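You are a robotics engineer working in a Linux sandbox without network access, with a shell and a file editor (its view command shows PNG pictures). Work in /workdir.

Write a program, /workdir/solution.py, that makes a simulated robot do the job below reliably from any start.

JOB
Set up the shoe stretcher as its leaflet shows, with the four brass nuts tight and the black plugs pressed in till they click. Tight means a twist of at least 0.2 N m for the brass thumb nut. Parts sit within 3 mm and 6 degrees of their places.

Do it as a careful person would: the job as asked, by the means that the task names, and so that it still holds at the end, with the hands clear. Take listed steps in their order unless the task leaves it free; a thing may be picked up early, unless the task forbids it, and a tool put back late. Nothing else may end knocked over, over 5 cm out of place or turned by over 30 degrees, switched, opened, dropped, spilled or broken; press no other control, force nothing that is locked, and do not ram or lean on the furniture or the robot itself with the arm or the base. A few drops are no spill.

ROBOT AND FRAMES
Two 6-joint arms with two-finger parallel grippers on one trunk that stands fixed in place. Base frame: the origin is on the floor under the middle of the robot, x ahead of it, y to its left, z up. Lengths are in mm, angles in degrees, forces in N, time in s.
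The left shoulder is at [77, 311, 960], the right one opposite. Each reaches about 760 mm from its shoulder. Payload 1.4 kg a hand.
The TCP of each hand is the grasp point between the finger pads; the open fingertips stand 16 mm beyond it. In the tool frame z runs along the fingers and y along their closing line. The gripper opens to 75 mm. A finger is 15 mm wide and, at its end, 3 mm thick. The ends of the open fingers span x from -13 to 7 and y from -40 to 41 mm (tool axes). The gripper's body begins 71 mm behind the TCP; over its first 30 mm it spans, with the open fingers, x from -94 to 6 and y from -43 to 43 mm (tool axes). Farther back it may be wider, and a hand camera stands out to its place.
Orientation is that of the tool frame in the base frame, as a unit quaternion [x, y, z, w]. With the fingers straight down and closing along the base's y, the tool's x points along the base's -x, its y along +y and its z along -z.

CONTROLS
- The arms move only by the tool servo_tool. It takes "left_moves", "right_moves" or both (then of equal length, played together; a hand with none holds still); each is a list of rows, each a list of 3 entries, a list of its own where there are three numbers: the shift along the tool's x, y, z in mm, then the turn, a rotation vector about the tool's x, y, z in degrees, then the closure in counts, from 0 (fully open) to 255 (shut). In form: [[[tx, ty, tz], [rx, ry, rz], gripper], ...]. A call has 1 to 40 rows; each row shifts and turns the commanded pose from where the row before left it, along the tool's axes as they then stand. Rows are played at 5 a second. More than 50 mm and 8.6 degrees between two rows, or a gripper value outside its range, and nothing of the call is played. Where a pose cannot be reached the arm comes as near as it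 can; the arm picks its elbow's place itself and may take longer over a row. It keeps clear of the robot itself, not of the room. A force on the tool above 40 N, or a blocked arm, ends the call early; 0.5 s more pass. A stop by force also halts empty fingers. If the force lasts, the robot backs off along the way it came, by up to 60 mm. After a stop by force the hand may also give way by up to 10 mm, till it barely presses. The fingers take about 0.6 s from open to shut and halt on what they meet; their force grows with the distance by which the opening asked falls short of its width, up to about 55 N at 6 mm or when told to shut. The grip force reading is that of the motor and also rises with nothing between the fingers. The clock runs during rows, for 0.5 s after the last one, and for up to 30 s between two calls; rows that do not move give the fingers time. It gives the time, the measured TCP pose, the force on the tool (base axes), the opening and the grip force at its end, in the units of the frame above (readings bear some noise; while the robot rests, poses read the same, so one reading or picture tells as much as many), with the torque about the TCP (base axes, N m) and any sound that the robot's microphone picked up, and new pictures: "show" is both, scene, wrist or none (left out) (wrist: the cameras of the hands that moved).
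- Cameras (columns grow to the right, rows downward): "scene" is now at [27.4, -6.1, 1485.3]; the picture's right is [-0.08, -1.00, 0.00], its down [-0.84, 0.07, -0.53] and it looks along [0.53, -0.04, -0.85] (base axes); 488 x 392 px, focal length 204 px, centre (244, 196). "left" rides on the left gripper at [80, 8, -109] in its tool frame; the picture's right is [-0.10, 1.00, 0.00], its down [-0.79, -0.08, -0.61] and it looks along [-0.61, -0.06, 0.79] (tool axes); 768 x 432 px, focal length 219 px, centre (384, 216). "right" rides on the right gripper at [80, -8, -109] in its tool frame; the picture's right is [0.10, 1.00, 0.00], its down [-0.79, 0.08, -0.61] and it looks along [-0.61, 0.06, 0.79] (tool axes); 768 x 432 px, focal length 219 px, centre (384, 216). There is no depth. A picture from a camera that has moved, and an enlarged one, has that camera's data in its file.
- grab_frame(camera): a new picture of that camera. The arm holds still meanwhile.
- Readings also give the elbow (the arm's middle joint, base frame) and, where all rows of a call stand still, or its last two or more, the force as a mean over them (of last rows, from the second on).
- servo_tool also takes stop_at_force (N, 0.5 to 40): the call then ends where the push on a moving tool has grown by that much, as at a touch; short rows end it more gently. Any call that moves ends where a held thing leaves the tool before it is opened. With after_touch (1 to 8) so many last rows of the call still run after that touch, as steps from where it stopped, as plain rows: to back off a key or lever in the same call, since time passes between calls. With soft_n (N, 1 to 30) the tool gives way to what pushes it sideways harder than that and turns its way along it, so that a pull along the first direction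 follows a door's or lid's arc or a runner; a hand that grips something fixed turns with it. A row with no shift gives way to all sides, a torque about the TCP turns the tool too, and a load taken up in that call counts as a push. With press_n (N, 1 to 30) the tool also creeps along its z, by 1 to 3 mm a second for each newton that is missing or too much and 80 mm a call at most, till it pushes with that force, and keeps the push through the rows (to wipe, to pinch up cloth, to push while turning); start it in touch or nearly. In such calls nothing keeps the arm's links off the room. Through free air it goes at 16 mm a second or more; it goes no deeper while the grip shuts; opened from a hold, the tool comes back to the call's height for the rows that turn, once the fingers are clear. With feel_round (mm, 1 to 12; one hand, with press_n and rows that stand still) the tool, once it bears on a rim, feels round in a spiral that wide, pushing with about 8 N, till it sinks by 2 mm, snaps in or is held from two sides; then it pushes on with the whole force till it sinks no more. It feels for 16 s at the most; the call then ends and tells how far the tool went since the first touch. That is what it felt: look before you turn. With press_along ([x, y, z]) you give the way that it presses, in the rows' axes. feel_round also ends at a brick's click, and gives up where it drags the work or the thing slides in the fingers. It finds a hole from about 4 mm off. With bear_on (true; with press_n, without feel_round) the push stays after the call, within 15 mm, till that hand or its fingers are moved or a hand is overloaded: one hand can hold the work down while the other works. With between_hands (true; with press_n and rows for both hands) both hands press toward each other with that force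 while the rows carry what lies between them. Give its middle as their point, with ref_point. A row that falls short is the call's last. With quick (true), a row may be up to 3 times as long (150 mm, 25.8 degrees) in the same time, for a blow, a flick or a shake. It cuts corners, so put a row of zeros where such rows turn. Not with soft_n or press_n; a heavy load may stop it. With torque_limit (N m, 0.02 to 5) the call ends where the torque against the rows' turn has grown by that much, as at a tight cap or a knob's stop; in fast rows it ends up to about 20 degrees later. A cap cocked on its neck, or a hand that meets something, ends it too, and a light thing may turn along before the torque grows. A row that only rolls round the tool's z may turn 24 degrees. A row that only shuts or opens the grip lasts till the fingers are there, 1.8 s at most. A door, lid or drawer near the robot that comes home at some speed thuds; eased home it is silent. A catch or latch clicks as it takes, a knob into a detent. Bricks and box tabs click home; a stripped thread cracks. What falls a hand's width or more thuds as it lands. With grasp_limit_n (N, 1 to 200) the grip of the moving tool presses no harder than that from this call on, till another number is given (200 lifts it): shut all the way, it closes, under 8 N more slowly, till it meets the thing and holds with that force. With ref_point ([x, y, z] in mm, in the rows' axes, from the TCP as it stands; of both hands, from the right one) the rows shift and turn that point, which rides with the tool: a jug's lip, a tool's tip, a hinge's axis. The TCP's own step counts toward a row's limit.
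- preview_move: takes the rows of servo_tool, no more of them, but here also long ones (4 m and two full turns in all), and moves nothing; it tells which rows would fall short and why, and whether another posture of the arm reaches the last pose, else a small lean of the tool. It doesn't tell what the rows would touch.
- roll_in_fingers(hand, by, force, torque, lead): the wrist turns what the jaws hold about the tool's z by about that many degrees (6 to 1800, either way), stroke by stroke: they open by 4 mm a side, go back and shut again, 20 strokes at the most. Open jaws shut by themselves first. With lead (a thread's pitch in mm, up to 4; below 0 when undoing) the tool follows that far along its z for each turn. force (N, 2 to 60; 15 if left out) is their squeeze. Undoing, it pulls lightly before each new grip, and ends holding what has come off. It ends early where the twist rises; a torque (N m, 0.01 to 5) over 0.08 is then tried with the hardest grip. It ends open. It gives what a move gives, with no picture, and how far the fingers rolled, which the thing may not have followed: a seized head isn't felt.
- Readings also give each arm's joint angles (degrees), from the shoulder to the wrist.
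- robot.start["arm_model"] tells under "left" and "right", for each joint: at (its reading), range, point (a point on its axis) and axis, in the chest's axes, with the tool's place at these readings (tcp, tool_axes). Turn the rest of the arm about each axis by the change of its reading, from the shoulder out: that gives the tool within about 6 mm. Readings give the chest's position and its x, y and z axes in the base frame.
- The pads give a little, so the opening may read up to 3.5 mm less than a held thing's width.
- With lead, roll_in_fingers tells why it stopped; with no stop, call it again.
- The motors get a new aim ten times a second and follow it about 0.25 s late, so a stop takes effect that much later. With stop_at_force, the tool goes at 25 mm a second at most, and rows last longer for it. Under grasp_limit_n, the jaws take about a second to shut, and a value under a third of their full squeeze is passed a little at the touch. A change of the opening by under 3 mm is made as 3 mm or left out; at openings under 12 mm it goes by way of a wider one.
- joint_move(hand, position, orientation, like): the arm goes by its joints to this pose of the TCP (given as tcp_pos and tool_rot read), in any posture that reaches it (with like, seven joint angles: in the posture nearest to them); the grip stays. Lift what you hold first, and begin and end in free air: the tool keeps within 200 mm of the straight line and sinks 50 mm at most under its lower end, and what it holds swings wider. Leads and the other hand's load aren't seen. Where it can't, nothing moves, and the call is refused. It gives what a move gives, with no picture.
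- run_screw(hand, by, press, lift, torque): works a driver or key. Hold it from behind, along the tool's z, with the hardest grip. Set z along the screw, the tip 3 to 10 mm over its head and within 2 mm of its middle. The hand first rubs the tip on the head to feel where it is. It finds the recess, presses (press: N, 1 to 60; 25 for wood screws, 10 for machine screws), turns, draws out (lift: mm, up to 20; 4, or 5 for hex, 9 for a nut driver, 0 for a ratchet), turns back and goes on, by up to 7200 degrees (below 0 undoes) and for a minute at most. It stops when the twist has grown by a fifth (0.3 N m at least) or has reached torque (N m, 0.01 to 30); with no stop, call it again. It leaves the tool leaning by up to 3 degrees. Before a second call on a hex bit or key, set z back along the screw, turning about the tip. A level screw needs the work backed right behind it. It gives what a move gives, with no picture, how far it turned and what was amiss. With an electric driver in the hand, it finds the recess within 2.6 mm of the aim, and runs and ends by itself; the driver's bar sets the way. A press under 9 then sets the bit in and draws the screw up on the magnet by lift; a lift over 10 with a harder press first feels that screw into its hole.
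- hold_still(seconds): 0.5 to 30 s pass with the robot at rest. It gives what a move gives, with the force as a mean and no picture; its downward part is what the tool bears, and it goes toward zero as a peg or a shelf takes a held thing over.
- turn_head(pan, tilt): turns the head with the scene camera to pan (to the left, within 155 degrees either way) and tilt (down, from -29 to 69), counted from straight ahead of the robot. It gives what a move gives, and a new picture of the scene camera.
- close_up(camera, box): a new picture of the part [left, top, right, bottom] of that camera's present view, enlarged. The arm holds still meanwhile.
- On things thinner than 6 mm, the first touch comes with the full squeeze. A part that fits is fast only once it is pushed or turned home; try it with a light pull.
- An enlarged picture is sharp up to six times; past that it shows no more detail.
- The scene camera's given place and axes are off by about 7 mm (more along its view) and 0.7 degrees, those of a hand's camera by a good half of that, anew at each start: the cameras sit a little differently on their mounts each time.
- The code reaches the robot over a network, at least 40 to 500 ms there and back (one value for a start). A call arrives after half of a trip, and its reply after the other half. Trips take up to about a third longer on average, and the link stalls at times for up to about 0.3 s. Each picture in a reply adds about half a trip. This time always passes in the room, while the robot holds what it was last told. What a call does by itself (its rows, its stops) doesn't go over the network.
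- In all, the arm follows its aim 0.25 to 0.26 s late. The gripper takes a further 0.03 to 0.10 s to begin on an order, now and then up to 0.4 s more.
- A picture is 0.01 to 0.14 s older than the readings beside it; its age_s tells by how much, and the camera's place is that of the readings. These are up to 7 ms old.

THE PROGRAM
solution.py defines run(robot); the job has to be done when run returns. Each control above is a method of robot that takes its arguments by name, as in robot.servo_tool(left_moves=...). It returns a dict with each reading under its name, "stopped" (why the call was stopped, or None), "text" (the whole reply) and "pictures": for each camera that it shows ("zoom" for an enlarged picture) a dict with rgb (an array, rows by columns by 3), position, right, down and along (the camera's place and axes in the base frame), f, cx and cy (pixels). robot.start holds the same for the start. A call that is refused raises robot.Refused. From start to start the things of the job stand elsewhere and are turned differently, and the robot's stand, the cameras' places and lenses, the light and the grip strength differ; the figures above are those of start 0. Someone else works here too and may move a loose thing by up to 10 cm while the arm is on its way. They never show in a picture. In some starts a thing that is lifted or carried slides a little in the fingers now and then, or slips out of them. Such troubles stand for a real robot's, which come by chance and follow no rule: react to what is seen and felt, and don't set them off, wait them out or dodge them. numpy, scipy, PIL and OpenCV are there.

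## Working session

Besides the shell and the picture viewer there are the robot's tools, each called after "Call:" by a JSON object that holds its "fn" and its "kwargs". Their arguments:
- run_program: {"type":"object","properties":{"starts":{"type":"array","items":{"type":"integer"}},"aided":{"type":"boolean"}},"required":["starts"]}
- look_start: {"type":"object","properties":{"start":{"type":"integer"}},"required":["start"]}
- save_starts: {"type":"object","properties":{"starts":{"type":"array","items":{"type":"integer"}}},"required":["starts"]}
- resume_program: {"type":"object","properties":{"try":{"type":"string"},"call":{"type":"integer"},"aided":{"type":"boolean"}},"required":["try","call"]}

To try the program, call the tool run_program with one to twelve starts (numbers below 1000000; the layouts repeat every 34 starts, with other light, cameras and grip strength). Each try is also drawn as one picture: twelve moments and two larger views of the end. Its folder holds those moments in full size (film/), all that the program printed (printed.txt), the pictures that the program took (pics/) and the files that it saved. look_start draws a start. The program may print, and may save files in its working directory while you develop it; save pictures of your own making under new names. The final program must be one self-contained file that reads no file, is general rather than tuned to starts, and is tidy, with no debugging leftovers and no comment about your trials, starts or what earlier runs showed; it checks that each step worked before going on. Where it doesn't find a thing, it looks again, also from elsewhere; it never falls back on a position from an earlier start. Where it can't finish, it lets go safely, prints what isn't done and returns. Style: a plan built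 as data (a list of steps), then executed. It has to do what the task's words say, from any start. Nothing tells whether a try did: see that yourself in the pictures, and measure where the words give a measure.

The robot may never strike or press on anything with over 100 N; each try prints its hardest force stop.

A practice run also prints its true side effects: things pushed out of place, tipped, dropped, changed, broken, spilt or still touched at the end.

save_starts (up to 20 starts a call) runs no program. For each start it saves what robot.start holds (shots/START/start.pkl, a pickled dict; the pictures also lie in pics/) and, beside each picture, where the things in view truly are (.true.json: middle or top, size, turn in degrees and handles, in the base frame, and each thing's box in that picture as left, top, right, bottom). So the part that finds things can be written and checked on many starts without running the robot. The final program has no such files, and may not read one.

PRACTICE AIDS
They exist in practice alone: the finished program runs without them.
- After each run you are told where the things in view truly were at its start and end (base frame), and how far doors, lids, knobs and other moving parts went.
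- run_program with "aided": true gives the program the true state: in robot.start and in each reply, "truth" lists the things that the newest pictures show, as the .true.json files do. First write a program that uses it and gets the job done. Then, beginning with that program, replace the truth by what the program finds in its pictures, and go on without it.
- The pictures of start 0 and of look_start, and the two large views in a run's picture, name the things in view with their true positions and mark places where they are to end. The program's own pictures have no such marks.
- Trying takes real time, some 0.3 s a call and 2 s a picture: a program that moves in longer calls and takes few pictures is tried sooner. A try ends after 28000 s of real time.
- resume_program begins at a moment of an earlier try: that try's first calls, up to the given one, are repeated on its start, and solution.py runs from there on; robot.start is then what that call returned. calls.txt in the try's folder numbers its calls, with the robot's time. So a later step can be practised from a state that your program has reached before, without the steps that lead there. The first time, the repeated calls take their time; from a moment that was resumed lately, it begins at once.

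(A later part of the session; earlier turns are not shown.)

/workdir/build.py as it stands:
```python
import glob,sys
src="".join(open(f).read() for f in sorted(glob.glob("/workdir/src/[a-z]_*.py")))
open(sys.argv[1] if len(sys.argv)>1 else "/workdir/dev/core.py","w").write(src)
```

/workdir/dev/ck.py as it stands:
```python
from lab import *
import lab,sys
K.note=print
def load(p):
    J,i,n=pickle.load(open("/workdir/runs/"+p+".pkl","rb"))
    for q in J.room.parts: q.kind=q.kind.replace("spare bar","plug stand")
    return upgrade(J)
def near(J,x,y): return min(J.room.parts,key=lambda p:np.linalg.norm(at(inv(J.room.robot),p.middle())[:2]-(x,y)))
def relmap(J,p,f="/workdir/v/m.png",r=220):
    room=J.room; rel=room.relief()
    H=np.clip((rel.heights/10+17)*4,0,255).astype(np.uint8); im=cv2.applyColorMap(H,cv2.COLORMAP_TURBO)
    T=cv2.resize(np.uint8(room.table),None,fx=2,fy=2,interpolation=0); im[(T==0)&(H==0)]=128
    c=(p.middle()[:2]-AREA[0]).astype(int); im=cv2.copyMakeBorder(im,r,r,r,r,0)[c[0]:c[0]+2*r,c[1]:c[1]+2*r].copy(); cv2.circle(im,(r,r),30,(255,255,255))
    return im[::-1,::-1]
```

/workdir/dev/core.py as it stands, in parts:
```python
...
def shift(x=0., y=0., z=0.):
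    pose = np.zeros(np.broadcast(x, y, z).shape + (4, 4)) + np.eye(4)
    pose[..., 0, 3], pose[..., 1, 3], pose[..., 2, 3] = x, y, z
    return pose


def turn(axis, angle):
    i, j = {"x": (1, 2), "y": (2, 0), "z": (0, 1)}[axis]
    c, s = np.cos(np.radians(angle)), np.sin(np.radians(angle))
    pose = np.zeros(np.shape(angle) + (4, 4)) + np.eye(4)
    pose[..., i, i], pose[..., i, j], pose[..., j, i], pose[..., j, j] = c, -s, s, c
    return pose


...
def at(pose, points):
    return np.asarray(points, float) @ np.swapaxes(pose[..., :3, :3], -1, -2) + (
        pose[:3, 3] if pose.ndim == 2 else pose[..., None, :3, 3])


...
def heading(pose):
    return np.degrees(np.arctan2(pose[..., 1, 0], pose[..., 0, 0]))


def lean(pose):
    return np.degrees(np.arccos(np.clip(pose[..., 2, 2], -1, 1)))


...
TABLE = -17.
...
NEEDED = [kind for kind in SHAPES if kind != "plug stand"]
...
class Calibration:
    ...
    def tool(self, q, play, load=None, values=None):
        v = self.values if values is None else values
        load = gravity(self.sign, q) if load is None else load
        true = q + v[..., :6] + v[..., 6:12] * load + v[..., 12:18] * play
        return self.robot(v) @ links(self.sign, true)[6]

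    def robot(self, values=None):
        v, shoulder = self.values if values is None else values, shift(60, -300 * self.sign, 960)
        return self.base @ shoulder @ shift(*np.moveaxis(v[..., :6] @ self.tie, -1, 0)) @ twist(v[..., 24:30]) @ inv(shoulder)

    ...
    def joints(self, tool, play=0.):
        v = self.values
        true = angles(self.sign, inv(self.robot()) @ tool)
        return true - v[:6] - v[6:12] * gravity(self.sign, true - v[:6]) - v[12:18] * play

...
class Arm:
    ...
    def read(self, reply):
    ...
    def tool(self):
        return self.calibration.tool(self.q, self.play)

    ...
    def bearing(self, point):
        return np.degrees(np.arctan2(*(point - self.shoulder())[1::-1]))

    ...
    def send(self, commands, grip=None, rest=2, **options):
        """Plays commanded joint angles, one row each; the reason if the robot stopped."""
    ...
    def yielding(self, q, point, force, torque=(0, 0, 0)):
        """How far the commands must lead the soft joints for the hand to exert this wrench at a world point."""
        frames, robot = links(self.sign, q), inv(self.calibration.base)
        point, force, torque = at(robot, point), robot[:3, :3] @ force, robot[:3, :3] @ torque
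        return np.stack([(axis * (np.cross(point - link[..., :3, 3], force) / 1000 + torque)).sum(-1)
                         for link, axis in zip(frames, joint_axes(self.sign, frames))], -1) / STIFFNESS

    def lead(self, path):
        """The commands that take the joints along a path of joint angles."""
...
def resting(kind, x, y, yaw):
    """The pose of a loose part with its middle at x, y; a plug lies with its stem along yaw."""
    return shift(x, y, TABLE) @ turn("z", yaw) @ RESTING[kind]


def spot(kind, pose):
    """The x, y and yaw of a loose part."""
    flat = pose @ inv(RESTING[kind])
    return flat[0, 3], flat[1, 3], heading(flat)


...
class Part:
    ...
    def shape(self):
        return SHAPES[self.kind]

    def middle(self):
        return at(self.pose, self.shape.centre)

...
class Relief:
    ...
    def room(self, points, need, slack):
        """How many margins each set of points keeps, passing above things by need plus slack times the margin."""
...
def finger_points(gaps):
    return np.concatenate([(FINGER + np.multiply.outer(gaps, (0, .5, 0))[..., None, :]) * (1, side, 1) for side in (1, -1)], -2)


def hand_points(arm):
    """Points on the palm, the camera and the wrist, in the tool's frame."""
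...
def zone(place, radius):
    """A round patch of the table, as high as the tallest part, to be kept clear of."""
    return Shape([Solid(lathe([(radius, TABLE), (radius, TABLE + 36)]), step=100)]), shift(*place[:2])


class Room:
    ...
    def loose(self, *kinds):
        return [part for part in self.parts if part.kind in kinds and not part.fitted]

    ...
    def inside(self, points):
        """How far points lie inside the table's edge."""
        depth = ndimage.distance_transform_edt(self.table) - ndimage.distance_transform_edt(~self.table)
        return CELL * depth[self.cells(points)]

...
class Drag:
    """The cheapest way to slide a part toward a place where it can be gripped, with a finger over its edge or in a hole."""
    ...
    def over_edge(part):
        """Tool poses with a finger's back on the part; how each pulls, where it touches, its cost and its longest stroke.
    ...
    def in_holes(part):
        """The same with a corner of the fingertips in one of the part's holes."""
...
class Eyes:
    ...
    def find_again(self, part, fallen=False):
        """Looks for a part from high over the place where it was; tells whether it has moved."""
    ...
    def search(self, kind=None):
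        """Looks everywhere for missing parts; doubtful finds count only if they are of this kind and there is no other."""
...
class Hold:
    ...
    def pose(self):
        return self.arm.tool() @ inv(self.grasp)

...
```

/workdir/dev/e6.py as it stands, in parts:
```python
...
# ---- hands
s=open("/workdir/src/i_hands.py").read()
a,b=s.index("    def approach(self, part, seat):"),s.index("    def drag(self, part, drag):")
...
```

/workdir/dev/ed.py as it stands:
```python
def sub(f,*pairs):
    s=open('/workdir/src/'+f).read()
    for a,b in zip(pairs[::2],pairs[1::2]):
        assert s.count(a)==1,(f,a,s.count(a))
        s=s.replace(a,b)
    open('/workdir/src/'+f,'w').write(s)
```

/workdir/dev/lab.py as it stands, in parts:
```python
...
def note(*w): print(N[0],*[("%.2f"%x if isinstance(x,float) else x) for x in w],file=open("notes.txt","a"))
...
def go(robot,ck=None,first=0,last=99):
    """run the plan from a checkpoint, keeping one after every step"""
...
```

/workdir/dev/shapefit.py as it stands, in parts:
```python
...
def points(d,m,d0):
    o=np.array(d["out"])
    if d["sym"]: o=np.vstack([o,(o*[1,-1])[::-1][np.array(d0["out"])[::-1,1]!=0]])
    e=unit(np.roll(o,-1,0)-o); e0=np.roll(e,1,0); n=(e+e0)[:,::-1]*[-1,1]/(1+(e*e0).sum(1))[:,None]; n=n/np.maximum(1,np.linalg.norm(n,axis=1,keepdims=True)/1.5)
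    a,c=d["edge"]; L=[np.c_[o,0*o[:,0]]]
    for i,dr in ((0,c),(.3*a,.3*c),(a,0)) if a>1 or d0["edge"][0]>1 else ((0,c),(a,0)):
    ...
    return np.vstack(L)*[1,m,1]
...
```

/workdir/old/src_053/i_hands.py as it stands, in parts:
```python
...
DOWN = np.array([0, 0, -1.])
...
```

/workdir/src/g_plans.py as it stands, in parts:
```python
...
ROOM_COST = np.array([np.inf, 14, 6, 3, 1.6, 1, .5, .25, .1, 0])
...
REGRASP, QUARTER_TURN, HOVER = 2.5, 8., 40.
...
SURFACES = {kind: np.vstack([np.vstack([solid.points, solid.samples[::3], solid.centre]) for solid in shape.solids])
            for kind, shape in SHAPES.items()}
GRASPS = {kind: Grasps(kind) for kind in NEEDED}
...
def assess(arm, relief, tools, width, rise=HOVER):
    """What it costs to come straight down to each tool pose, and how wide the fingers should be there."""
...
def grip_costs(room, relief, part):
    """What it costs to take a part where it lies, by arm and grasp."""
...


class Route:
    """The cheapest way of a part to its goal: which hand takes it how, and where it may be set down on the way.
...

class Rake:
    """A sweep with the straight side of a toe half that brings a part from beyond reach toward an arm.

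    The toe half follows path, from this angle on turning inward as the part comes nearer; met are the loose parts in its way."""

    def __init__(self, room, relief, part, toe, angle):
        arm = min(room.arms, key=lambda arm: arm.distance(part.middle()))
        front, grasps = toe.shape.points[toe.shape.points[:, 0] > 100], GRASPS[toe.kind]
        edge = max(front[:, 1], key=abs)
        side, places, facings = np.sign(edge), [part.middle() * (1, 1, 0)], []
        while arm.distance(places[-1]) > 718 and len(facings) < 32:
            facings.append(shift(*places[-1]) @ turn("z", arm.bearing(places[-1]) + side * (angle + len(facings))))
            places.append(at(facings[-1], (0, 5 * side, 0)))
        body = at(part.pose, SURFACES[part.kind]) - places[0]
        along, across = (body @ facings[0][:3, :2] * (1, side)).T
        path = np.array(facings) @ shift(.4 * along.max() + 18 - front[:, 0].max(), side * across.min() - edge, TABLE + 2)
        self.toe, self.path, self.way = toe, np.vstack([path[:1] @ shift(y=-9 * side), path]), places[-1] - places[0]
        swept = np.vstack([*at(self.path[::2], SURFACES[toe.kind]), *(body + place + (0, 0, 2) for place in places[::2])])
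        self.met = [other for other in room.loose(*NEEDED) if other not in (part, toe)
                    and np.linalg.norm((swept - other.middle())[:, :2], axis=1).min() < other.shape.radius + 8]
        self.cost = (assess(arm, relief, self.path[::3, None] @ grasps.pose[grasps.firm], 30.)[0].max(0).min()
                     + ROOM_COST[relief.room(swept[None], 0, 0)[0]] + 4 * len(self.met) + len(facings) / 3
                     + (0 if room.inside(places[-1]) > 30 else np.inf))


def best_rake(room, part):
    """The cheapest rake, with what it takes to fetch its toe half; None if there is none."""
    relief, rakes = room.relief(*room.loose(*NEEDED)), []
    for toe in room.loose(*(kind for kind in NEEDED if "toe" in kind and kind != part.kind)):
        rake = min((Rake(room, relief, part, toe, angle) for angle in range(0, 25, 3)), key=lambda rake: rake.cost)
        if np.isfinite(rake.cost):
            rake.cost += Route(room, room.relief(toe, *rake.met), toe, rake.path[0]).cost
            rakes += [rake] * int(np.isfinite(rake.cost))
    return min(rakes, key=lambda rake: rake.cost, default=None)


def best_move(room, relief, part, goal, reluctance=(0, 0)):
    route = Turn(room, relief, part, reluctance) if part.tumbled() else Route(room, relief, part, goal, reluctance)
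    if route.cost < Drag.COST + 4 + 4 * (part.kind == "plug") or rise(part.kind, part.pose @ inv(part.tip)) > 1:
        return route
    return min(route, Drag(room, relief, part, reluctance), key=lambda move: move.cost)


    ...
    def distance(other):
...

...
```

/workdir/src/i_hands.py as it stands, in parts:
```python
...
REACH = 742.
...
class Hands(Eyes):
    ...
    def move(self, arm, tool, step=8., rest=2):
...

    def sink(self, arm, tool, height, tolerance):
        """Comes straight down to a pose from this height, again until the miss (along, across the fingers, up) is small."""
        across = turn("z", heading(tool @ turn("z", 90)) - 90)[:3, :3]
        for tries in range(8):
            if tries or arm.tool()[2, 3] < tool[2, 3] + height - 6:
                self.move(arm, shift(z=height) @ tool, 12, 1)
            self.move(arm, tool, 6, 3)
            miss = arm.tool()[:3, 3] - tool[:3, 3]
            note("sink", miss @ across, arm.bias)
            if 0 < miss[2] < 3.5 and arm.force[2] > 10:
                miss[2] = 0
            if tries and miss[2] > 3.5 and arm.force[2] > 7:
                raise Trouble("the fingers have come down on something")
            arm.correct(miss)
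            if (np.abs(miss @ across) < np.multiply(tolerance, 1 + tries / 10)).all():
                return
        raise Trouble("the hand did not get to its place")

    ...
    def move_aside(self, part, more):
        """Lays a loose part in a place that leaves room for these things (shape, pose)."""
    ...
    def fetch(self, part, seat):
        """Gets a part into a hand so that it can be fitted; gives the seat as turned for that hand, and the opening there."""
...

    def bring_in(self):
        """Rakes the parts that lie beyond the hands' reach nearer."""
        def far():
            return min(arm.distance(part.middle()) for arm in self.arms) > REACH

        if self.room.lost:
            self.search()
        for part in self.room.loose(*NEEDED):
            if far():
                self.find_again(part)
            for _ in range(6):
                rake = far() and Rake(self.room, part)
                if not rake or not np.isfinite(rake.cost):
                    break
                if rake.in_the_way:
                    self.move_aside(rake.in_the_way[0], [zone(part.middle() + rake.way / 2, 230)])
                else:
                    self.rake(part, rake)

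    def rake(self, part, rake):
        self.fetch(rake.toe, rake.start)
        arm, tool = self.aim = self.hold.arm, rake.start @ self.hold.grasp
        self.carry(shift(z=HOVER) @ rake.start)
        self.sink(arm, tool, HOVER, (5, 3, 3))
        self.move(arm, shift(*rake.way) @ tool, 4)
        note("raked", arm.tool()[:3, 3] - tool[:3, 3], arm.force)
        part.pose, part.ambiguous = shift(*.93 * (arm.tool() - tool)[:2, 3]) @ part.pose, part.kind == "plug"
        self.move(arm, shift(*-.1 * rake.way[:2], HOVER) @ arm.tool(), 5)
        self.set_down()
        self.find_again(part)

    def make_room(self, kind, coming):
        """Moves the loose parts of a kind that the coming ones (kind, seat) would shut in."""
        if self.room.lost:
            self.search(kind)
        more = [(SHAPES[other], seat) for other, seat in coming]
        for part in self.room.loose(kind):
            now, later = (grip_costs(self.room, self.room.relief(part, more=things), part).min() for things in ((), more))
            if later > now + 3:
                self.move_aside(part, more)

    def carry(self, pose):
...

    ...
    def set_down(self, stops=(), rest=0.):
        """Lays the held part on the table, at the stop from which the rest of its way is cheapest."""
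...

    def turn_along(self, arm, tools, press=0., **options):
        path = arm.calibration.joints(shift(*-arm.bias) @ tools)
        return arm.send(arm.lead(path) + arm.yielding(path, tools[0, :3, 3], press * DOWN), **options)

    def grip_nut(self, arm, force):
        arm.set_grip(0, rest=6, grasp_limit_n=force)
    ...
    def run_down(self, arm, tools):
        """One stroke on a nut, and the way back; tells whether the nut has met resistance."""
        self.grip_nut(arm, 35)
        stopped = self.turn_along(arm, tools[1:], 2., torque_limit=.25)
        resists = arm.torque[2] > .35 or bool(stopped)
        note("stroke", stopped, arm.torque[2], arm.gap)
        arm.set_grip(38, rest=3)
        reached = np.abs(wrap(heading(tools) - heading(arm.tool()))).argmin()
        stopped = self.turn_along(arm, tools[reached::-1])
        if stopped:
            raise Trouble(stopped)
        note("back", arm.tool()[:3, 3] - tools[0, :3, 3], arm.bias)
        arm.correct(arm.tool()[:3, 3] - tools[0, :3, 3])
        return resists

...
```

```bash
cd /workdir && cat > /tmp/e1.py <<'E'
import sys,re; sys.path.insert(0,"/workdir/dev")
from ed import sub
s=open("/workdir/src/g_plans.py").read()
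a=s.index("class Rake:"); b=s.index("def best_move(")
s=s[:a]+'''class Rake:
    """A sweep with the straight side of a toe half, held so, that brings a part from beyond reach toward an arm.

    The toe half follows path, turned inward as far as the arm allows; met are the loose parts in its way."""

    def __init__(self, room, part, toe, grasp):
        arm, relief = min(room.arms, key=lambda arm: arm.distance(part.middle())), room.relief(*room.loose(*NEEDED))
        front = toe.shape.points[toe.shape.points[:, 0] > 100]
        edge = max(front[:, 1], key=abs)
        side, body = np.sign(edge), at(part.pose, SURFACES[part.kind]) - part.middle() * (1, 1, 0)
        places, path, angles = [part.middle() * (1, 1, 0)], [], np.arange(4, 45, 2.)
        while arm.distance(places[-1]) > 718 and len(path) < 36:
            facings = shift(*places[-1]) @ turn("z", arm.bearing(places[-1]) + side * angles)
            along, across = np.moveaxis(body @ facings[:, :3, :2] * (1, side), -1, 0)
            poses = facings @ shift(.4 * along.max(1) + 18 - front[:, 0].max(), side * across.min(1) - edge, TABLE + 2)
            k = (assess(arm, relief, poses @ grasp, 30.)[0] - angles / 4).argmin()
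            path += [poses[k] @ shift(y=-9 * side)] * (not path) + [poses[k]]
            places.append(at(facings[k], (0, 5 * side, 0)))
            angles = angles[k] + np.arange(-1, 3.)
        self.toe, self.path, self.way = toe, np.array(path), places[-1] - places[0]
        swept = np.vstack([*at(self.path[::2], SURFACES[toe.kind]), *(body + place + (0, 0, 2) for place in places[::2])])
        self.met = [other for other in room.loose(*NEEDED) if other not in (part, toe)
                    and np.linalg.norm((swept - other.middle())[:, :2], axis=1).min() < other.shape.radius + 8]
        self.cost = (assess(arm, relief, self.path @ grasp, 30.)[0].max() + ROOM_COST[relief.room(swept[None], 0, 0)[0]]
                     + 4 * len(self.met) + len(path) / 3 + (0 if room.inside(places[-1]) > 30 else np.inf))


def best_rake(room, part):
    """The cheapest rake, with what it takes to fetch its toe half by the heel; None if there is none."""
    rakes = []
    for toe in room.loose(*(kind for kind in NEEDED if "toe" in kind and kind != part.kind)):
        grasps = GRASPS[toe.kind].pose[GRASPS[toe.kind].firm]
        rake = Rake(room, part, toe, grasps[(at(grasps, [(0, 0, -100)])[:, 0] @ (-1, 0, .1)).argmax()])
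        if np.isfinite(rake.cost):
            rake.cost += Route(room, room.relief(toe, *rake.met), toe, rake.path[0]).cost
        rakes += [rake] if np.isfinite(rake.cost) else []
    return min(rakes, key=lambda rake: rake.cost, default=None)


'''+s[b:]
open("/workdir/src/g_plans.py","w").write(s)
E
python3 /tmp/e1.py; python3 build.py; cd dev;  cat > /tmp/t1.py <<'E'
import sys,time; sys.path.insert(0,"/workdir/dev")
from ck import *
for run in ("062_start35/ck/s3",):
    J=load(run); room=J.room
    p=min(room.parts,key=lambda p:np.linalg.norm(p.middle()[:2]-(269,-405)))
    t=time.time(); r=best_rake(room,p); print(time.time()-t,r)
    print(r.cost,r.toe.kind,r.path[[0,-1],:3,3],heading(r.path),r.way,[o.kind for o in r.met])
    for extra in ([],r.met):
        rel=room.relief(r.toe,*extra)
        t=time.time(); m=Route(room,rel,r.toe,r.path[0]); print(time.time()-t,m.cost,m.arm.name,m.firm,m.grasp[:3,3],lean(m.tool),len(m.stops),m.rest[:5])
    grasps = GRASPS[r.toe.kind].pose[GRASPS[r.toe.kind].firm]; g=grasps[(at(grasps, [(0, 0, -100)])[:, 0] @ (-1, 0, .1)).argmax()]; print(g); print(J.arms[1].calibration.joints(r.path@g))
E
python3 /tmp/t1.py
```

```text
1.2894923686981201 <core.Rake object at 0x7f9b9626b9d0>
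30.670924632780558 right outer toe [[ 172.7 -471.8  -15. ]
 [ 154.8 -376.8  -15. ]] [10.7 10.7 11.  11.4 12.7 13.1 14.5 14.8 16.2 16.5 17.9 18.3 19.6 20.  21.3 21.7 23.1 23.4 24.8 25.1 26.5 26.8 28.2 29.6 29.9 31.3 31.6] [-45.8 120.8   0. ] ['instep block', 'wedge']
0.2558169364929199 11.300070593802662 right True [42.2  2.2 24.5] 175.0 36 [10.9 10.9 10.9 10.9 10.9]
0.2664635181427002 11.300070593802662 right True [42.2  2.2 24.5] 175.0 36 [10.9 10.9 10.9 10.9 10.9]
[[-0.6 -0.1  0.8 -6.5]
 [-0.   1.   0.  -1.3]
 [-0.8  0.  -0.6 27.5]
 [ 0.   0.   0.   1. ]]
[[-16.6  76.5  45.   13.2  66.4 -18.3]
 [-15.8  74.8  48.5  11.2  67.  -17.7]
 [-15.4  74.4  49.5  10.6  67.  -17.7]
 [-15.1  73.9  50.4  10.1  67.  -17.7]
 [-15.1  74.4  49.3  11.1  65.9 -18.6]
 [-14.7  73.9  50.4  10.6  65.9 -18.6]
 [-14.7  74.3  49.3  11.6  64.9 -19.6]
 [-14.4  73.8  50.4  11.1  64.9 -19.6]
 [-14.3  74.3  49.3  12.1  63.9 -20.6]
 [-14.   73.7  50.5  11.5  63.8 -20.6]
 [-13.9  74.2  49.3  12.6  62.8 -21.5]
 [-13.6  73.6  50.5  12.   62.8 -21.6]
 [-13.6  74.1  49.4  13.1  61.8 -22.6]
 [-13.3  73.5  50.7  12.5  61.7 -22.6]
 [-13.2  74.   49.5  13.6  60.8 -23.6]
 [-12.9  73.4  50.8  13.   60.7 -23.6]
 [-12.9  73.9  49.7  14.2  59.7 -24.6]
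 [-12.5  73.2  51.1  13.5  59.7 -24.7]
 [-12.5  73.7  49.9  14.7  58.7 -25.7]
 [-12.2  73.   51.3  14.   58.7 -25.7]
 [-12.1  73.5  50.2  15.2  57.7 -26.8]
 [-11.8  72.8  51.7  14.5  57.7 -26.8]
 [-11.8  73.3  50.5  15.7  56.8 -27.9]
 [-11.7  73.8  49.4  17.   55.8 -29. ]
 [-11.4  73.   51.   16.2  55.8 -29.1]
 [-11.4  73.5  49.8  17.6  54.9 -30.2]
 [-11.1  72.7  51.4  16.8  54.8 -30.2]]
```

```bash
cd /workdir && cat > /tmp/e1.py <<'E'
import sys,re; sys.path.insert(0,"/workdir/dev")
from ed import sub
sub("g_plans.py",
'''        swept = np.vstack([*at(self.path[::2], SURFACES[toe.kind]), *(body + place + (0, 0, 2) for place in places[::2])])
        self.met = [other for other in room.loose(*NEEDED) if other not in (part, toe)
                    and np.linalg.norm((swept - other.middle())[:, :2], axis=1).min() < other.shape.radius + 8]''',
'''        swept = np.vstack([*at(self.path[::2], SURFACES[toe.kind]), *(body + place + (0, 0, 2) for place in places[::2]),
                           *at(self.path[::2] @ grasp, np.vstack([hand_points(arm), finger_points(30.)]))])
        self.met = [other for other in room.loose(*NEEDED) if other not in (part, toe)
                    and np.linalg.norm(swept - other.middle(), axis=1).min() < other.shape.radius + 10]''')
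s=open("/workdir/src/i_hands.py").read()
a=s.index("    def bring_in(self):"); b=s.index("    def make_room(")
s=s[:a]+'''    def bring_in(self):
        """Rakes the parts that lie beyond the hands' reach nearer."""
        def far():
            return min(arm.distance(part.middle()) for arm in self.arms) > REACH

        if self.room.lost:
            self.search()
        for part in self.room.loose(*NEEDED):
            if far():
                self.find_again(part)
            for _ in range(7):
                rake = far() and best_rake(self.room, part)
                if not rake:
                    break
                if rake.met:
                    other = min(rake.met, key=lambda other: grip_costs(self.room, self.room.relief(other), other).min())
                    self.move_aside(other, [zone(place, 130) for place in (part.middle() + rake.way, *at(rake.path[::6], [(-70, 0, 0)])[:, 0])])
                else:
                    self.rake(part, rake)

    def rake(self, part, rake):
        self.fetch(rake.toe, rake.path[0])
        arm, rake = self.hold.arm, Rake(self.room, part, rake.toe, self.hold.grasp)
        if np.isfinite(rake.cost) and not rake.met:
            tools = rake.path @ self.hold.grasp
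            self.carry(shift(z=HOVER) @ rake.path[0])
            self.sink(arm, tools[0], HOVER, (5, 3, 3))
            stopped = self.follow(arm, tools[1:])
            note("raked", stopped, arm.tool()[:3, 3] - tools[-1, :3, 3], arm.force)
            part.pose, part.ambiguous = shift(*rake.way) @ part.pose, part.kind == "plug"
            self.move(arm, shift(*-.1 * rake.way[:2], HOVER) @ arm.tool(), 5)
        self.set_down()
        self.find_again(part)

'''+s[b:]
s=s.replace("self.turn_along(","self.follow(")
t='''    def turn_along(self, arm, tools, press=0., **options):
        path = arm.calibration.joints(shift(*-arm.bias) @ tools)
        return arm.send(arm.lead(path) + arm.yielding(path, tools[0, :3, 3], press * DOWN), **options)

'''
assert t in s
s=s.replace(t,"").replace("    def sink(self, arm",t.replace("turn_along","follow")+"    def sink(self, arm")
open("/workdir/src/i_hands.py","w").write(s)
E
python3 /tmp/e1.py; python3 build.py; cd dev; python3 /tmp/t1.py | head -4; grep -n "CHECKPOINT s3$" ../runs/062_start35/notes.txt ../runs/060_start1/notes.txt; grep -n "CHECKPOINT s28$" ../runs/062_start41/notes.txt
cd /workdir; cat > solution.py <<'E'
import sys; sys.path.insert(0,"/workdir/dev")
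from lab import *
def run(robot):
    if robot.start["clock"]<1000 and robot.start["clock"]>1: go(robot,"062_start35/ck/s3",first=4)
E
grep -n "^ *\(6[0-9]\|7[0-9]\|8[0-9]\|9[0-9]\) " runs/062_start35/calls.txt | head -5; head -3 runs/062_start35/calls.txt
```

```text
1.3904266357421875 <core.Rake object at 0x7fabe976b9d0>
30.670924632780558 right outer toe [[ 172.7 -471.8  -15. ]
 [ 154.8 -376.8  -15. ]] [10.7 10.7 11.  11.4 12.7 13.1 14.5 14.8 16.2 16.5 17.9 18.3 19.6 20.  21.3 21.7 23.1 23.4 24.8 25.1 26.5 26.8 28.2 29.6 29.9 31.3 31.6] [-45.8 120.8   0. ] ['instep block', 'wedge']
0.2659280300140381 11.300070593802662 right True [42.2  2.2 24.5] 175.0 36 [10.9 10.9 10.9 10.9 10.9]
../runs/062_start35/notes.txt:24:51 CHECKPOINT s3
../runs/060_start1/notes.txt:24:47 CHECKPOINT s3
721:864 CHECKPOINT s28
60:60 130.5 s servo_tool
61:61 132.6 s servo_tool
62:62 132.7 s close_up
63:63 137.2 s servo_tool
64:64 137.4 s grab_frame
1 4.4 s servo_tool
2 7.7 s servo_tool
3 8.9 s turn_head
```

```bash
cd /workdir; cat > solution.py <<'E'
import sys; sys.path.insert(0,"/workdir/dev")
from lab import *
def run(robot):
    if robot.start["clock"]<600: go(robot,"062_start35/ck/s3",first=4,last=4)
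    else: go(robot,"062_start41/ck/s28",first=30)
E
sed -n '51p;864p' runs/062_start35/calls.txt runs/062_start41/calls.txt; sed -n 864p runs/062_start41/calls.txt
```

```text
51 105.2 s grab_frame
305 684.0 s servo_tool
864 2279.9 s close_up
```

Call:
{"fn": "resume_program", "kwargs": {"try": "062_start35", "call": 51}}

```text
start 35: the program ran to its end; ended at 341 s after 125 calls; force stops 0; side effects: none; picture: runs/063_start35/film.png
truly, at the start (base frame, mm): left outer toe half middle [598.0, 266.0, 753.0], turned -98.0 degrees; left inner toe half middle [592.0, 187.0, 753.0], turned -83.0 degrees; spreader wedge middle [474.0, 276.0, 753.0], turned 43.0 degrees; instep block middle [355.0, 452.0, 750.0], turned -5.0 degrees; heel riser middle [335.0, -16.0, 746.0], turned 180.0 degrees; heel block middle [357.0, 216.0, 757.0], turned -16.0 degrees; right outer toe half middle [515.0, -236.0, 753.0], turned -83.0 degrees; right inner toe half middle [601.0, -128.0, 753.0], turned -100.0 degrees; spreader wedge middle [761.0, -218.0, 753.0], turned 83.0 degrees; instep block middle [733.0, -294.0, 750.0], turned 24.0 degrees; heel riser middle [454.0, -134.0, 746.0], turned -161.0 degrees; heel block middle [572.0, -362.0, 757.0], turned -3.0 degrees; pressure plug middle [342.0, 149.0, 749.0], turned 177.0 degrees; pressure plug middle [687.0, 360.0, 749.0], turned 82.0 degrees; brass thumb nut middle [387.0, 304.0, 747.0], turned -24.0 degrees; brass thumb nut middle [469.0, 169.0, 747.0], turned 61.0 degrees
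truly, at the end (base frame, mm): left outer toe half middle [598.0, 266.0, 753.0], turned -98.0 degrees; left inner toe half middle [592.0, 187.0, 753.0], turned -83.0 degrees; spreader wedge middle [474.0, 276.0, 753.0], turned 43.0 degrees; instep block middle [355.0, 452.0, 750.0], turned -5.0 degrees; heel riser middle [335.0, -16.0, 746.0], turned 180.0 degrees; heel block middle [357.0, 216.0, 757.0], turned -16.0 degrees; right outer toe half middle [515.0, -236.0, 753.0], turned -83.0 degrees; right inner toe half middle [601.0, -128.0, 753.0], turned -100.0 degrees; spreader wedge middle [761.0, -218.0, 753.0], turned 83.0 degrees; instep block middle [767.0, -287.0, 750.0], turned 0.0 degrees; heel riser middle [454.0, -134.0, 746.0], turned -161.0 degrees; heel block middle [572.0, -362.0, 757.0], turned -3.0 degrees; pressure plug middle [342.0, 149.0, 749.0], turned 177.0 degrees; brass thumb nut middle [387.0, 304.0, 747.0], turned -24.0 degrees; brass thumb nut middle [469.0, 169.0, 747.0], turned 61.0 degrees; pressure plug middle [403.0, -272.0, 749.0], turned 151.0 degrees
rake in what lies out of reach: the instep block was missed
rake in what lies out of reach: no way to grip the instep block was found
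rake in what lies out of reach: no way to grip the instep block was found
rake in what lies out of reach: the instep block was missed
rake in what lies out of reach: no way to grip the instep block was found
rake in what lies out of reach: no way to grip the instep block was found
rake in what lies out of reach: no way to grip the instep block was found
rake in what lies out of reach: no way to grip the instep block was found
rake in what lies out of reach: no way to grip the instep block was found
rake in what lies out of reach: no way to grip the instep block was found
rake in what lies out of reach: no way to grip the instep block was found
rake in what lies out of reach: no way to grip the instep block was found
FAILED 4 rake in what lies out of reach
```

```bash
cd /workdir; head -70 runs/063_start35/notes.txt | cut -c1-200
```

```text
52 travel missed [13.8 -2.6 -2.6  0.2  2.9  0.3]
55 rival [91.3 63.3]
55 loose plug 0.91 0.91 4.77 0.00 [ 0.9 -3.   1.3]
55 route instep block right 14.13 None False
58 rival [142.3]
58 loose instep block 0.93 1.00 6.11 0.00 [ 1.6 -3.8  0.1]
58 route instep block right 14.69 None False
60 sink [-2.1  1.9 -2.9] [0. 0. 0.]
62 sink [-2.1  1.2 -2.8] [-1.1  1.2 -1.6]
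63 sink [5.1 1.6 9.6] [-1.8  1.6 -2.6]
65 sink [1.9 0.9 4.9] [-0.6  2.  -1.4]
67 sink [2.8 0.5 5.7] [ 0.   2.2 -0.2]
69 sink [ 2.  -0.1  4.6] [0.9 2.3 1. ]
71 sink [ 2.1 -0.4  4.8] [1.5 2.2 2.2]
73 sink [ 1.7 -0.9  4.2] [2.1 2.  3.4]
75 sink [ 1.  -1.1  1.6] [2.6 1.7 4.6]
76 gripped 0.00 68.34
78 TROUBLE rake in what lies out of reach the instep block was missed
80 rival [93.9]
80 loose plug 0.94 0.94 4.98 0.00 [ 1.7 -1.2  0.4]
80 route instep block right 17.69 None False
83 rival [145.9]
83 loose instep block 0.97 1.00 6.14 0.00 [ 22.1  -2.8 -24.8]
83 route instep block left inf None True
85 rival [148.4]
85 loose instep block 0.99 1.00 6.17 0.00 [ 1.9  2.4 -0.3]
85 TROUBLE rake in what lies out of reach no way to grip the instep block was found
86 travel missed [15.4 -3.2  1.6  0.4  1.8  0.2]
88 travel missed [12.1 -1.5  2.1  0.4  1.4  0.2]
91 rival [91.1]
91 loose plug 0.91 0.91 4.62 0.00 [-1.5  0.8 -0.5]
91 route instep block left inf None True
93 rival [130.3]
93 loose instep block 0.89 0.98 5.16 0.00 [-0.8 -1.3 -0.3]
93 route instep block left inf None True
95 rival [137.6]
95 loose instep block 0.93 1.00 5.54 0.00 [ 0.1  1.7 -0.2]
95 TROUBLE rake in what lies out of reach no way to grip the instep block was found
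97 rival [92.4]
97 loose plug 0.92 0.92 4.90 0.00 [0.8 0.6 0.6]
97 route instep block left inf None True
99 rival [147.5]
99 loose instep block 0.98 1.00 6.15 0.00 [-2.4 -2.   0.3]
99 route instep block right 36.09 None False
101 travel missed [-13.9   0.7  -3.3  -0.3  -1.8   0.1]
104 rival [128.7]
104 loose instep block 0.95 1.00 4.25 0.00 [-0.5  0.9  0.8]
104 route instep block right 35.83 None False
106 sink [-1.8  1.2 -1.7] [0. 0. 0.]
107 sink [5.1 1.3 5.6] [-1.   0.7 -1. ]
109 sink [-1.5  1.1 -1.6] [0.4 1.1 0.5]
110 gripped 0.00 64.40
112 TROUBLE rake in what lies out of reach the instep block was missed
113 travel missed [-16.7  -3.  -10.4   0.6  -2.9  -0.1]
116 rival [94.2]
116 loose plug 0.94 0.94 4.92 0.00 [-1.6 -0.8 -0.4]
116 route instep block right 38.83 None False
119 rival [143.4]
119 loose instep block 0.95 1.00 6.07 0.00 [13.3  8.3 -0.3]
119 route instep block left inf None True
121 rival [147.3]
121 loose instep block 0.99 1.00 6.08 0.00 [ 1.6  0.3 -0.1]
121 TROUBLE rake in what lies out of reach no way to grip the instep block was found
123 rival [95.6]
123 loose plug 0.96 0.96 5.08 0.00 [ 1.  -0.6  0.4]
123 route instep block left inf None True
125 rival [142.6]
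125 loose instep block 0.97 1.00 5.67 0.00 [-2.5 -0.4 -1.3]
125 route instep block left inf None True
127 rival [136.6]
```

```bash
cd /workdir; cat dev/ovs.py; python3 dev/ovs.py 063_35@58 063_35@83 063_35@104 063_35@119; cat > /tmp/t2.py <<'E'
import pickle,numpy as np
np.set_printoptions(precision=1,suppress=True,linewidth=200)
L=pickle.load(open("/workdir/runs/063_start35/log.pkl","rb"))
for r in L:
    if 59<=r["n"]<=78: print(r["n"],r["call"],r.get("right_tcp_pos"),r.get("right_mean force",r.get("right_force")),r.get("right_finger_gap"),r["q"]["right"])
E
python3 /tmp/t2.py
```

```text
import cv2,numpy as np,sys
ims=[cv2.imread(f"/workdir/runs/{a.split('@')[0].replace('_','_start')}/ov/{int(a.split('@')[1]):04d}.jpg") for a in sys.argv[1:]]
ims=[cv2.putText(cv2.resize(i,(512,288),interpolation=cv2.INTER_AREA),a,(60,16),0,.5,(255,0,255),1) for i,a in zip(ims,sys.argv[1:])]
while len(ims)%3: ims.append(0*ims[0])
cv2.imwrite("/workdir/v/m.png",np.vstack([np.hstack(ims[i:i+3]) for i in range(0,len(ims),3)]))
59 servo_tool [722.6, -292.3, 778.4] [-8.26, 0.97, 1.41] 74.9 [ 1.9 77.1 35.3 23.4 96.2  5.1]
60 servo_tool [719.2, -293.3, 760.5] [-1.59, 0.62, 2.34] 74.9 [ 1.9 77.5 38.5 20.  96.4  5.1]
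61 servo_tool [726.9, -293.0, 793.4] [2.3, 0.8, -1.9] 74.9 [ 1.8 75.7 35.5 23.1 96.2  5.1]
62 servo_tool [719.2, -293.0, 760.6] [-4.61, 0.55, 2.45] 74.9 [ 1.8 78.1 37.1 21.3 96.1  5.1]
63 servo_tool [727.1, -293.7, 752.3] [-4.7, 0.47, 2.63] 74.9 [ 1.8 80.8 34.4 19.6 96.3  5.1]
64 servo_tool [718.6, -293.9, 761.8] [5.7, 0.5, -2.8] 74.9 [ 1.7 77.1 39.1 19.8 96.1  5.1]
65 servo_tool [723.7, -294.1, 747.7] [-6.01, 0.35, 2.76] 74.9 [ 1.7 80.1 36.6 18.5 96.3  5.1]
66 servo_tool [718.7, -294.0, 761.3] [4.9, 1.4, -2.5] 74.9 [ 1.7 77.1 39.1 19.8 96.1  5.1]
67 servo_tool [724.6, -294.4, 748.5] [-6.02, 0.37, 2.84] 74.9 [ 1.7 80.2 36.4 18.4 96.2  5.1]
68 servo_tool [718.8, -294.6, 761.9] [8.2, 0.4, -2.3] 74.9 [ 1.7 76.6 40.2 18.8 96.1  5.1]
69 servo_tool [723.8, -295.1, 747.3] [-4.36, 0.66, 2.71] 74.9 [ 1.7 79.5 38.3 17.  96.2  5.1]
70 servo_tool [718.3, -295.0, 761.5] [7.1, 1.9, -3.5] 74.9 [ 1.6 76.7 39.9 19.3 96.1  5.1]
71 servo_tool [723.9, -294.9, 747.3] [-4.45, 0.28, 2.59] 74.9 [ 1.6 79.3 38.6 16.7 96.1  5.1]
72 servo_tool [719.2, -295.9, 761.3] [9.3, 0.3, -3.3] 74.9 [ 1.6 76.4 40.9 18.  96.2  5.1]
73 servo_tool [723.5, -295.7, 746.7] [-3.61, 0.66, 2.44] 74.9 [ 1.6 79.1 39.2 16.2 96.2  5.1]
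74 servo_tool [718.1, -295.9, 759.4] [8.8, 0.2, -2.5] 74.9 [ 1.6 76.5 41.1 18.  96.2  5.1]
75 servo_tool [722.6, -296.0, 744.1] [-4.24, 0.38, 2.69] 74.9 [ 1.6 79.2 39.5 16.  96.2  5.1]
76 servo_tool [723.1, -296.3, 744.7] [-4.66, 0.18, 2.79] 0.0 [ 1.5 79.2 39.6 15.7 96.2  5.1]
77 servo_tool [723.5, -296.6, 744.4] [-5.28, 0.2, 2.86] 74.9 [ 1.5 79.4 39.2 15.9 96.2  5.1]
78 servo_tool [720.7, -296.8, 780.4] [11.11, 1.02, -3.04] 74.9 [ 1.5 74.  41.9 18.6 96.1  5.1]
```

View /workdir/v/m.png

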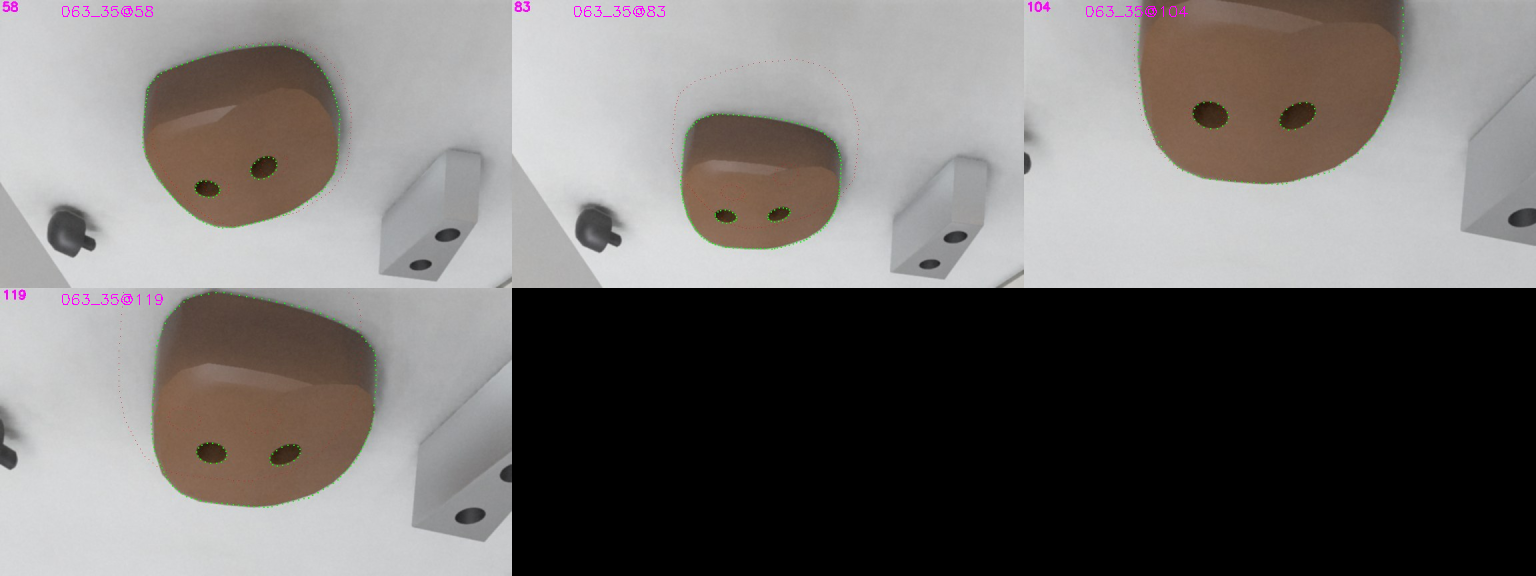

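```bash
cd /workdir/dev;  cat > /tmp/t1.py <<'E'
import sys,time; sys.path.insert(0,"/workdir/dev")
from ck import *
J=load("062_start35/ck/s3"); room=J.room; arm=J.arms[1]
p=min(room.parts,key=lambda p:np.linalg.norm(p.middle()[:2]-(209,-325)))
x,y,yaw=spot(p.kind,p.pose)
for d in ((1.6,-3.8,0),(23.7,-6.6,-24.8),(36,2,-25)):
    p.pose=resting(p.kind,x+d[0],y+d[1],yaw+d[2]); rel=room.relief(p)
    g=grip_costs(room,rel,p)[1]; k=np.argsort(g)[:6]; G=GRASPS[p.kind]
    print(arm.distance(p.middle())); print(np.c_[g[k],G.cost[k],G.width[k],180-lean(G.pose[k]),at(p.pose@G.pose[k],[BITE])[:,0]-p.middle()])
    D=Drag(room,rel,p); print("drag",D.cost,getattr(D,"way",None))
    for name,c in (("edge",D.over_edge(p)),("hole",D.in_holes(p))):
        for tools,pulls,places,costs,strokes in c:
            a=assess(arm,rel,tools,-3.,25)[0]+costs; k=a.argmin(); print("  ",name,np.isfinite(a).sum(),a[k],pulls[k],180-lean(tools[k]), arm.distance(places[k]))
E
python3 /tmp/t1.py
```

```text
703.0106207062003
[[ 11.9   6.1  68.3  50.  -14.    0.6   4. ]
 [ 12.8   7.1  68.3  50.  -14.    0.6   7.5]
 [ 22.9   5.7  68.3  55.   -7.   -0.1   7.5]
 [ 23.2   4.3  68.3  55.   -0.1  -0.7   7.5]
 [ 23.6   7.1  68.3  55.  -14.    0.6   7.5]
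 [ 25.7   5.7  67.7  55.   -7.    1.4   7.5]]
drag inf None
   edge 22 4.322703924076247 [-1.   0.3 -0. ] 61.999999999999986 730.2631228429733
   edge 30 6.4561175616874324 [-1.   0.3 -0. ] 58.0 731.0168410410098
   edge 23 4.141047890830685 [-1.  -0.3 -0. ] 61.999999999999986 729.0429981640272
   edge 33 6.265524377616638 [-1.  -0.3 -0. ] 58.0 729.7465803797032
   hole 2 7.276866239593851 [-1.   0.1  0. ] 58.0 708.8697281070731
   hole 6 3.6022645892182608 [-1.   0.1  0. ] 58.0 708.8697281070731
   hole 9 3.9634310021861294 [-0.9 -0.4  0. ] 58.0 708.8697281070731
   hole 23 3.3114941814870926 [-1. -0.  0.] 58.0 708.8697281070731
   hole 22 3.311494819865472 [-1. -0.  0.] 58.0 708.8697281070731
   hole 5 7.301329784765295 [-1. -0.  0.] 52.0 699.7010431292354
   hole 9 3.8115167793667086 [-1.  -0.1  0. ] 58.0 699.7010431292354
   hole 5 3.5213306269619515 [-0.9 -0.5  0. ] 58.0 699.7010431292354
   hole 26 3.093352801676042 [-1.   0.1  0. ] 52.0 699.7010431292354
   hole 29 3.093348974477637 [-1.  -0.1  0. ] 52.0 699.7010431292354
725.0957801621845
[[ inf  0.  58.4 30.   0.  -3.9  0.6]
 [ inf  0.  58.4 25.   0.  -3.9  0.6]
 [ inf  0.  58.4 20.   0.  -3.9  0.6]
 [ inf  0.  58.4 15.   0.  -3.9  0.5]
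 [ inf  0.  58.4 10.   0.  -3.9  0.4]
 [ inf  0.  58.4  5.   0.  -3.9  0.2]]
drag inf None
   edge 3 12.047958154540995 [-1.   0.3 -0. ] 70.0 746.681747988648
   edge 11 10.268852285532809 [-1.   0.3 -0. ] 65.99999999999999 747.5198123594323
   edge 3 12.4566477492961 [-1.  -0.3 -0. ] 70.0 747.6770901169915
   edge 10 10.593213193832584 [-1.  -0.3 -0. ] 65.99999999999999 748.4895982733616
   hole 0 inf [-1. -0.  0.] 28.0 725.1930540035703
   hole 2 7.730331853506921 [-1.   0.1  0. ] 58.0 725.1930540035703
   hole 5 7.76068852319267 [-1.  -0.3  0. ] 58.0 725.1930540035703
   hole 12 3.653455966422551 [-1.   0.1  0. ] 63.999999999999986 725.1930540035703
   hole 12 3.653456011337794 [-1. -0.  0.] 63.999999999999986 725.1930540035703
   hole 0 inf [-1. -0.  0.] 28.0 725.1619689004664
   hole 2 7.9089357392198565 [-1.   0.1  0. ] 58.0 725.1619689004664
   hole 2 7.814938826705223 [-1.  -0.3  0. ] 58.0 725.1619689004664
   hole 11 3.653452236727479 [-1. -0.  0.] 63.999999999999986 725.1619689004664
   hole 12 3.653453723606808 [-1.  -0.1  0. ] 63.999999999999986 725.1619689004664
737.4726578854941
[[ inf  0.  58.4 30.  -0.  -3.9  0.6]
 [ inf  0.  58.4 25.  -0.  -3.9  0.6]
 [ inf  0.  58.4 20.  -0.  -3.9  0.6]
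 [ inf  0.  58.4 15.  -0.  -3.9  0.5]
 [ inf  0.  58.4 10.  -0.  -3.9  0.4]
 [ inf  0.  58.4  5.  -0.  -3.9  0.2]]
drag inf None
   edge 0 inf [-1. -0. -0.] 14.0 765.7072884420407
   edge 0 inf [-1. -0. -0.] 14.0 765.7072884420407
   edge 0 inf [-1.  0. -0.] 14.0 765.7072884420407
   edge 0 inf [-1.  0. -0.] 14.0 765.7072884420407
   hole 0 inf [-1. -0.  0.] 28.0 737.3578235065546
   hole 0 inf [-1. -0.  0.] 28.0 737.3578235065546
   hole 3 12.449954883828674 [-1.  -0.1  0. ] 63.999999999999986 737.3578235065546
   hole 8 4.161612948941388 [-1.   0.3  0. ] 63.999999999999986 737.3578235065546
   hole 8 4.152302083540521 [-1.  -0.3  0. ] 63.999999999999986 737.3578235065546
   hole 0 inf [-1. -0.  0.] 28.0 737.6603647012815
   hole 0 inf [-1. -0.  0.] 28.0 737.6603647012815
   hole 0 inf [-1. -0.  0.] 28.0 737.6603647012815
   hole 6 4.3964928779583 [-1.   0.1  0. ] 63.999999999999986 737.6603647012815
   hole 7 4.238594644351787 [-1.  -0.3  0. ] 63.999999999999986 737.6603647012815
```

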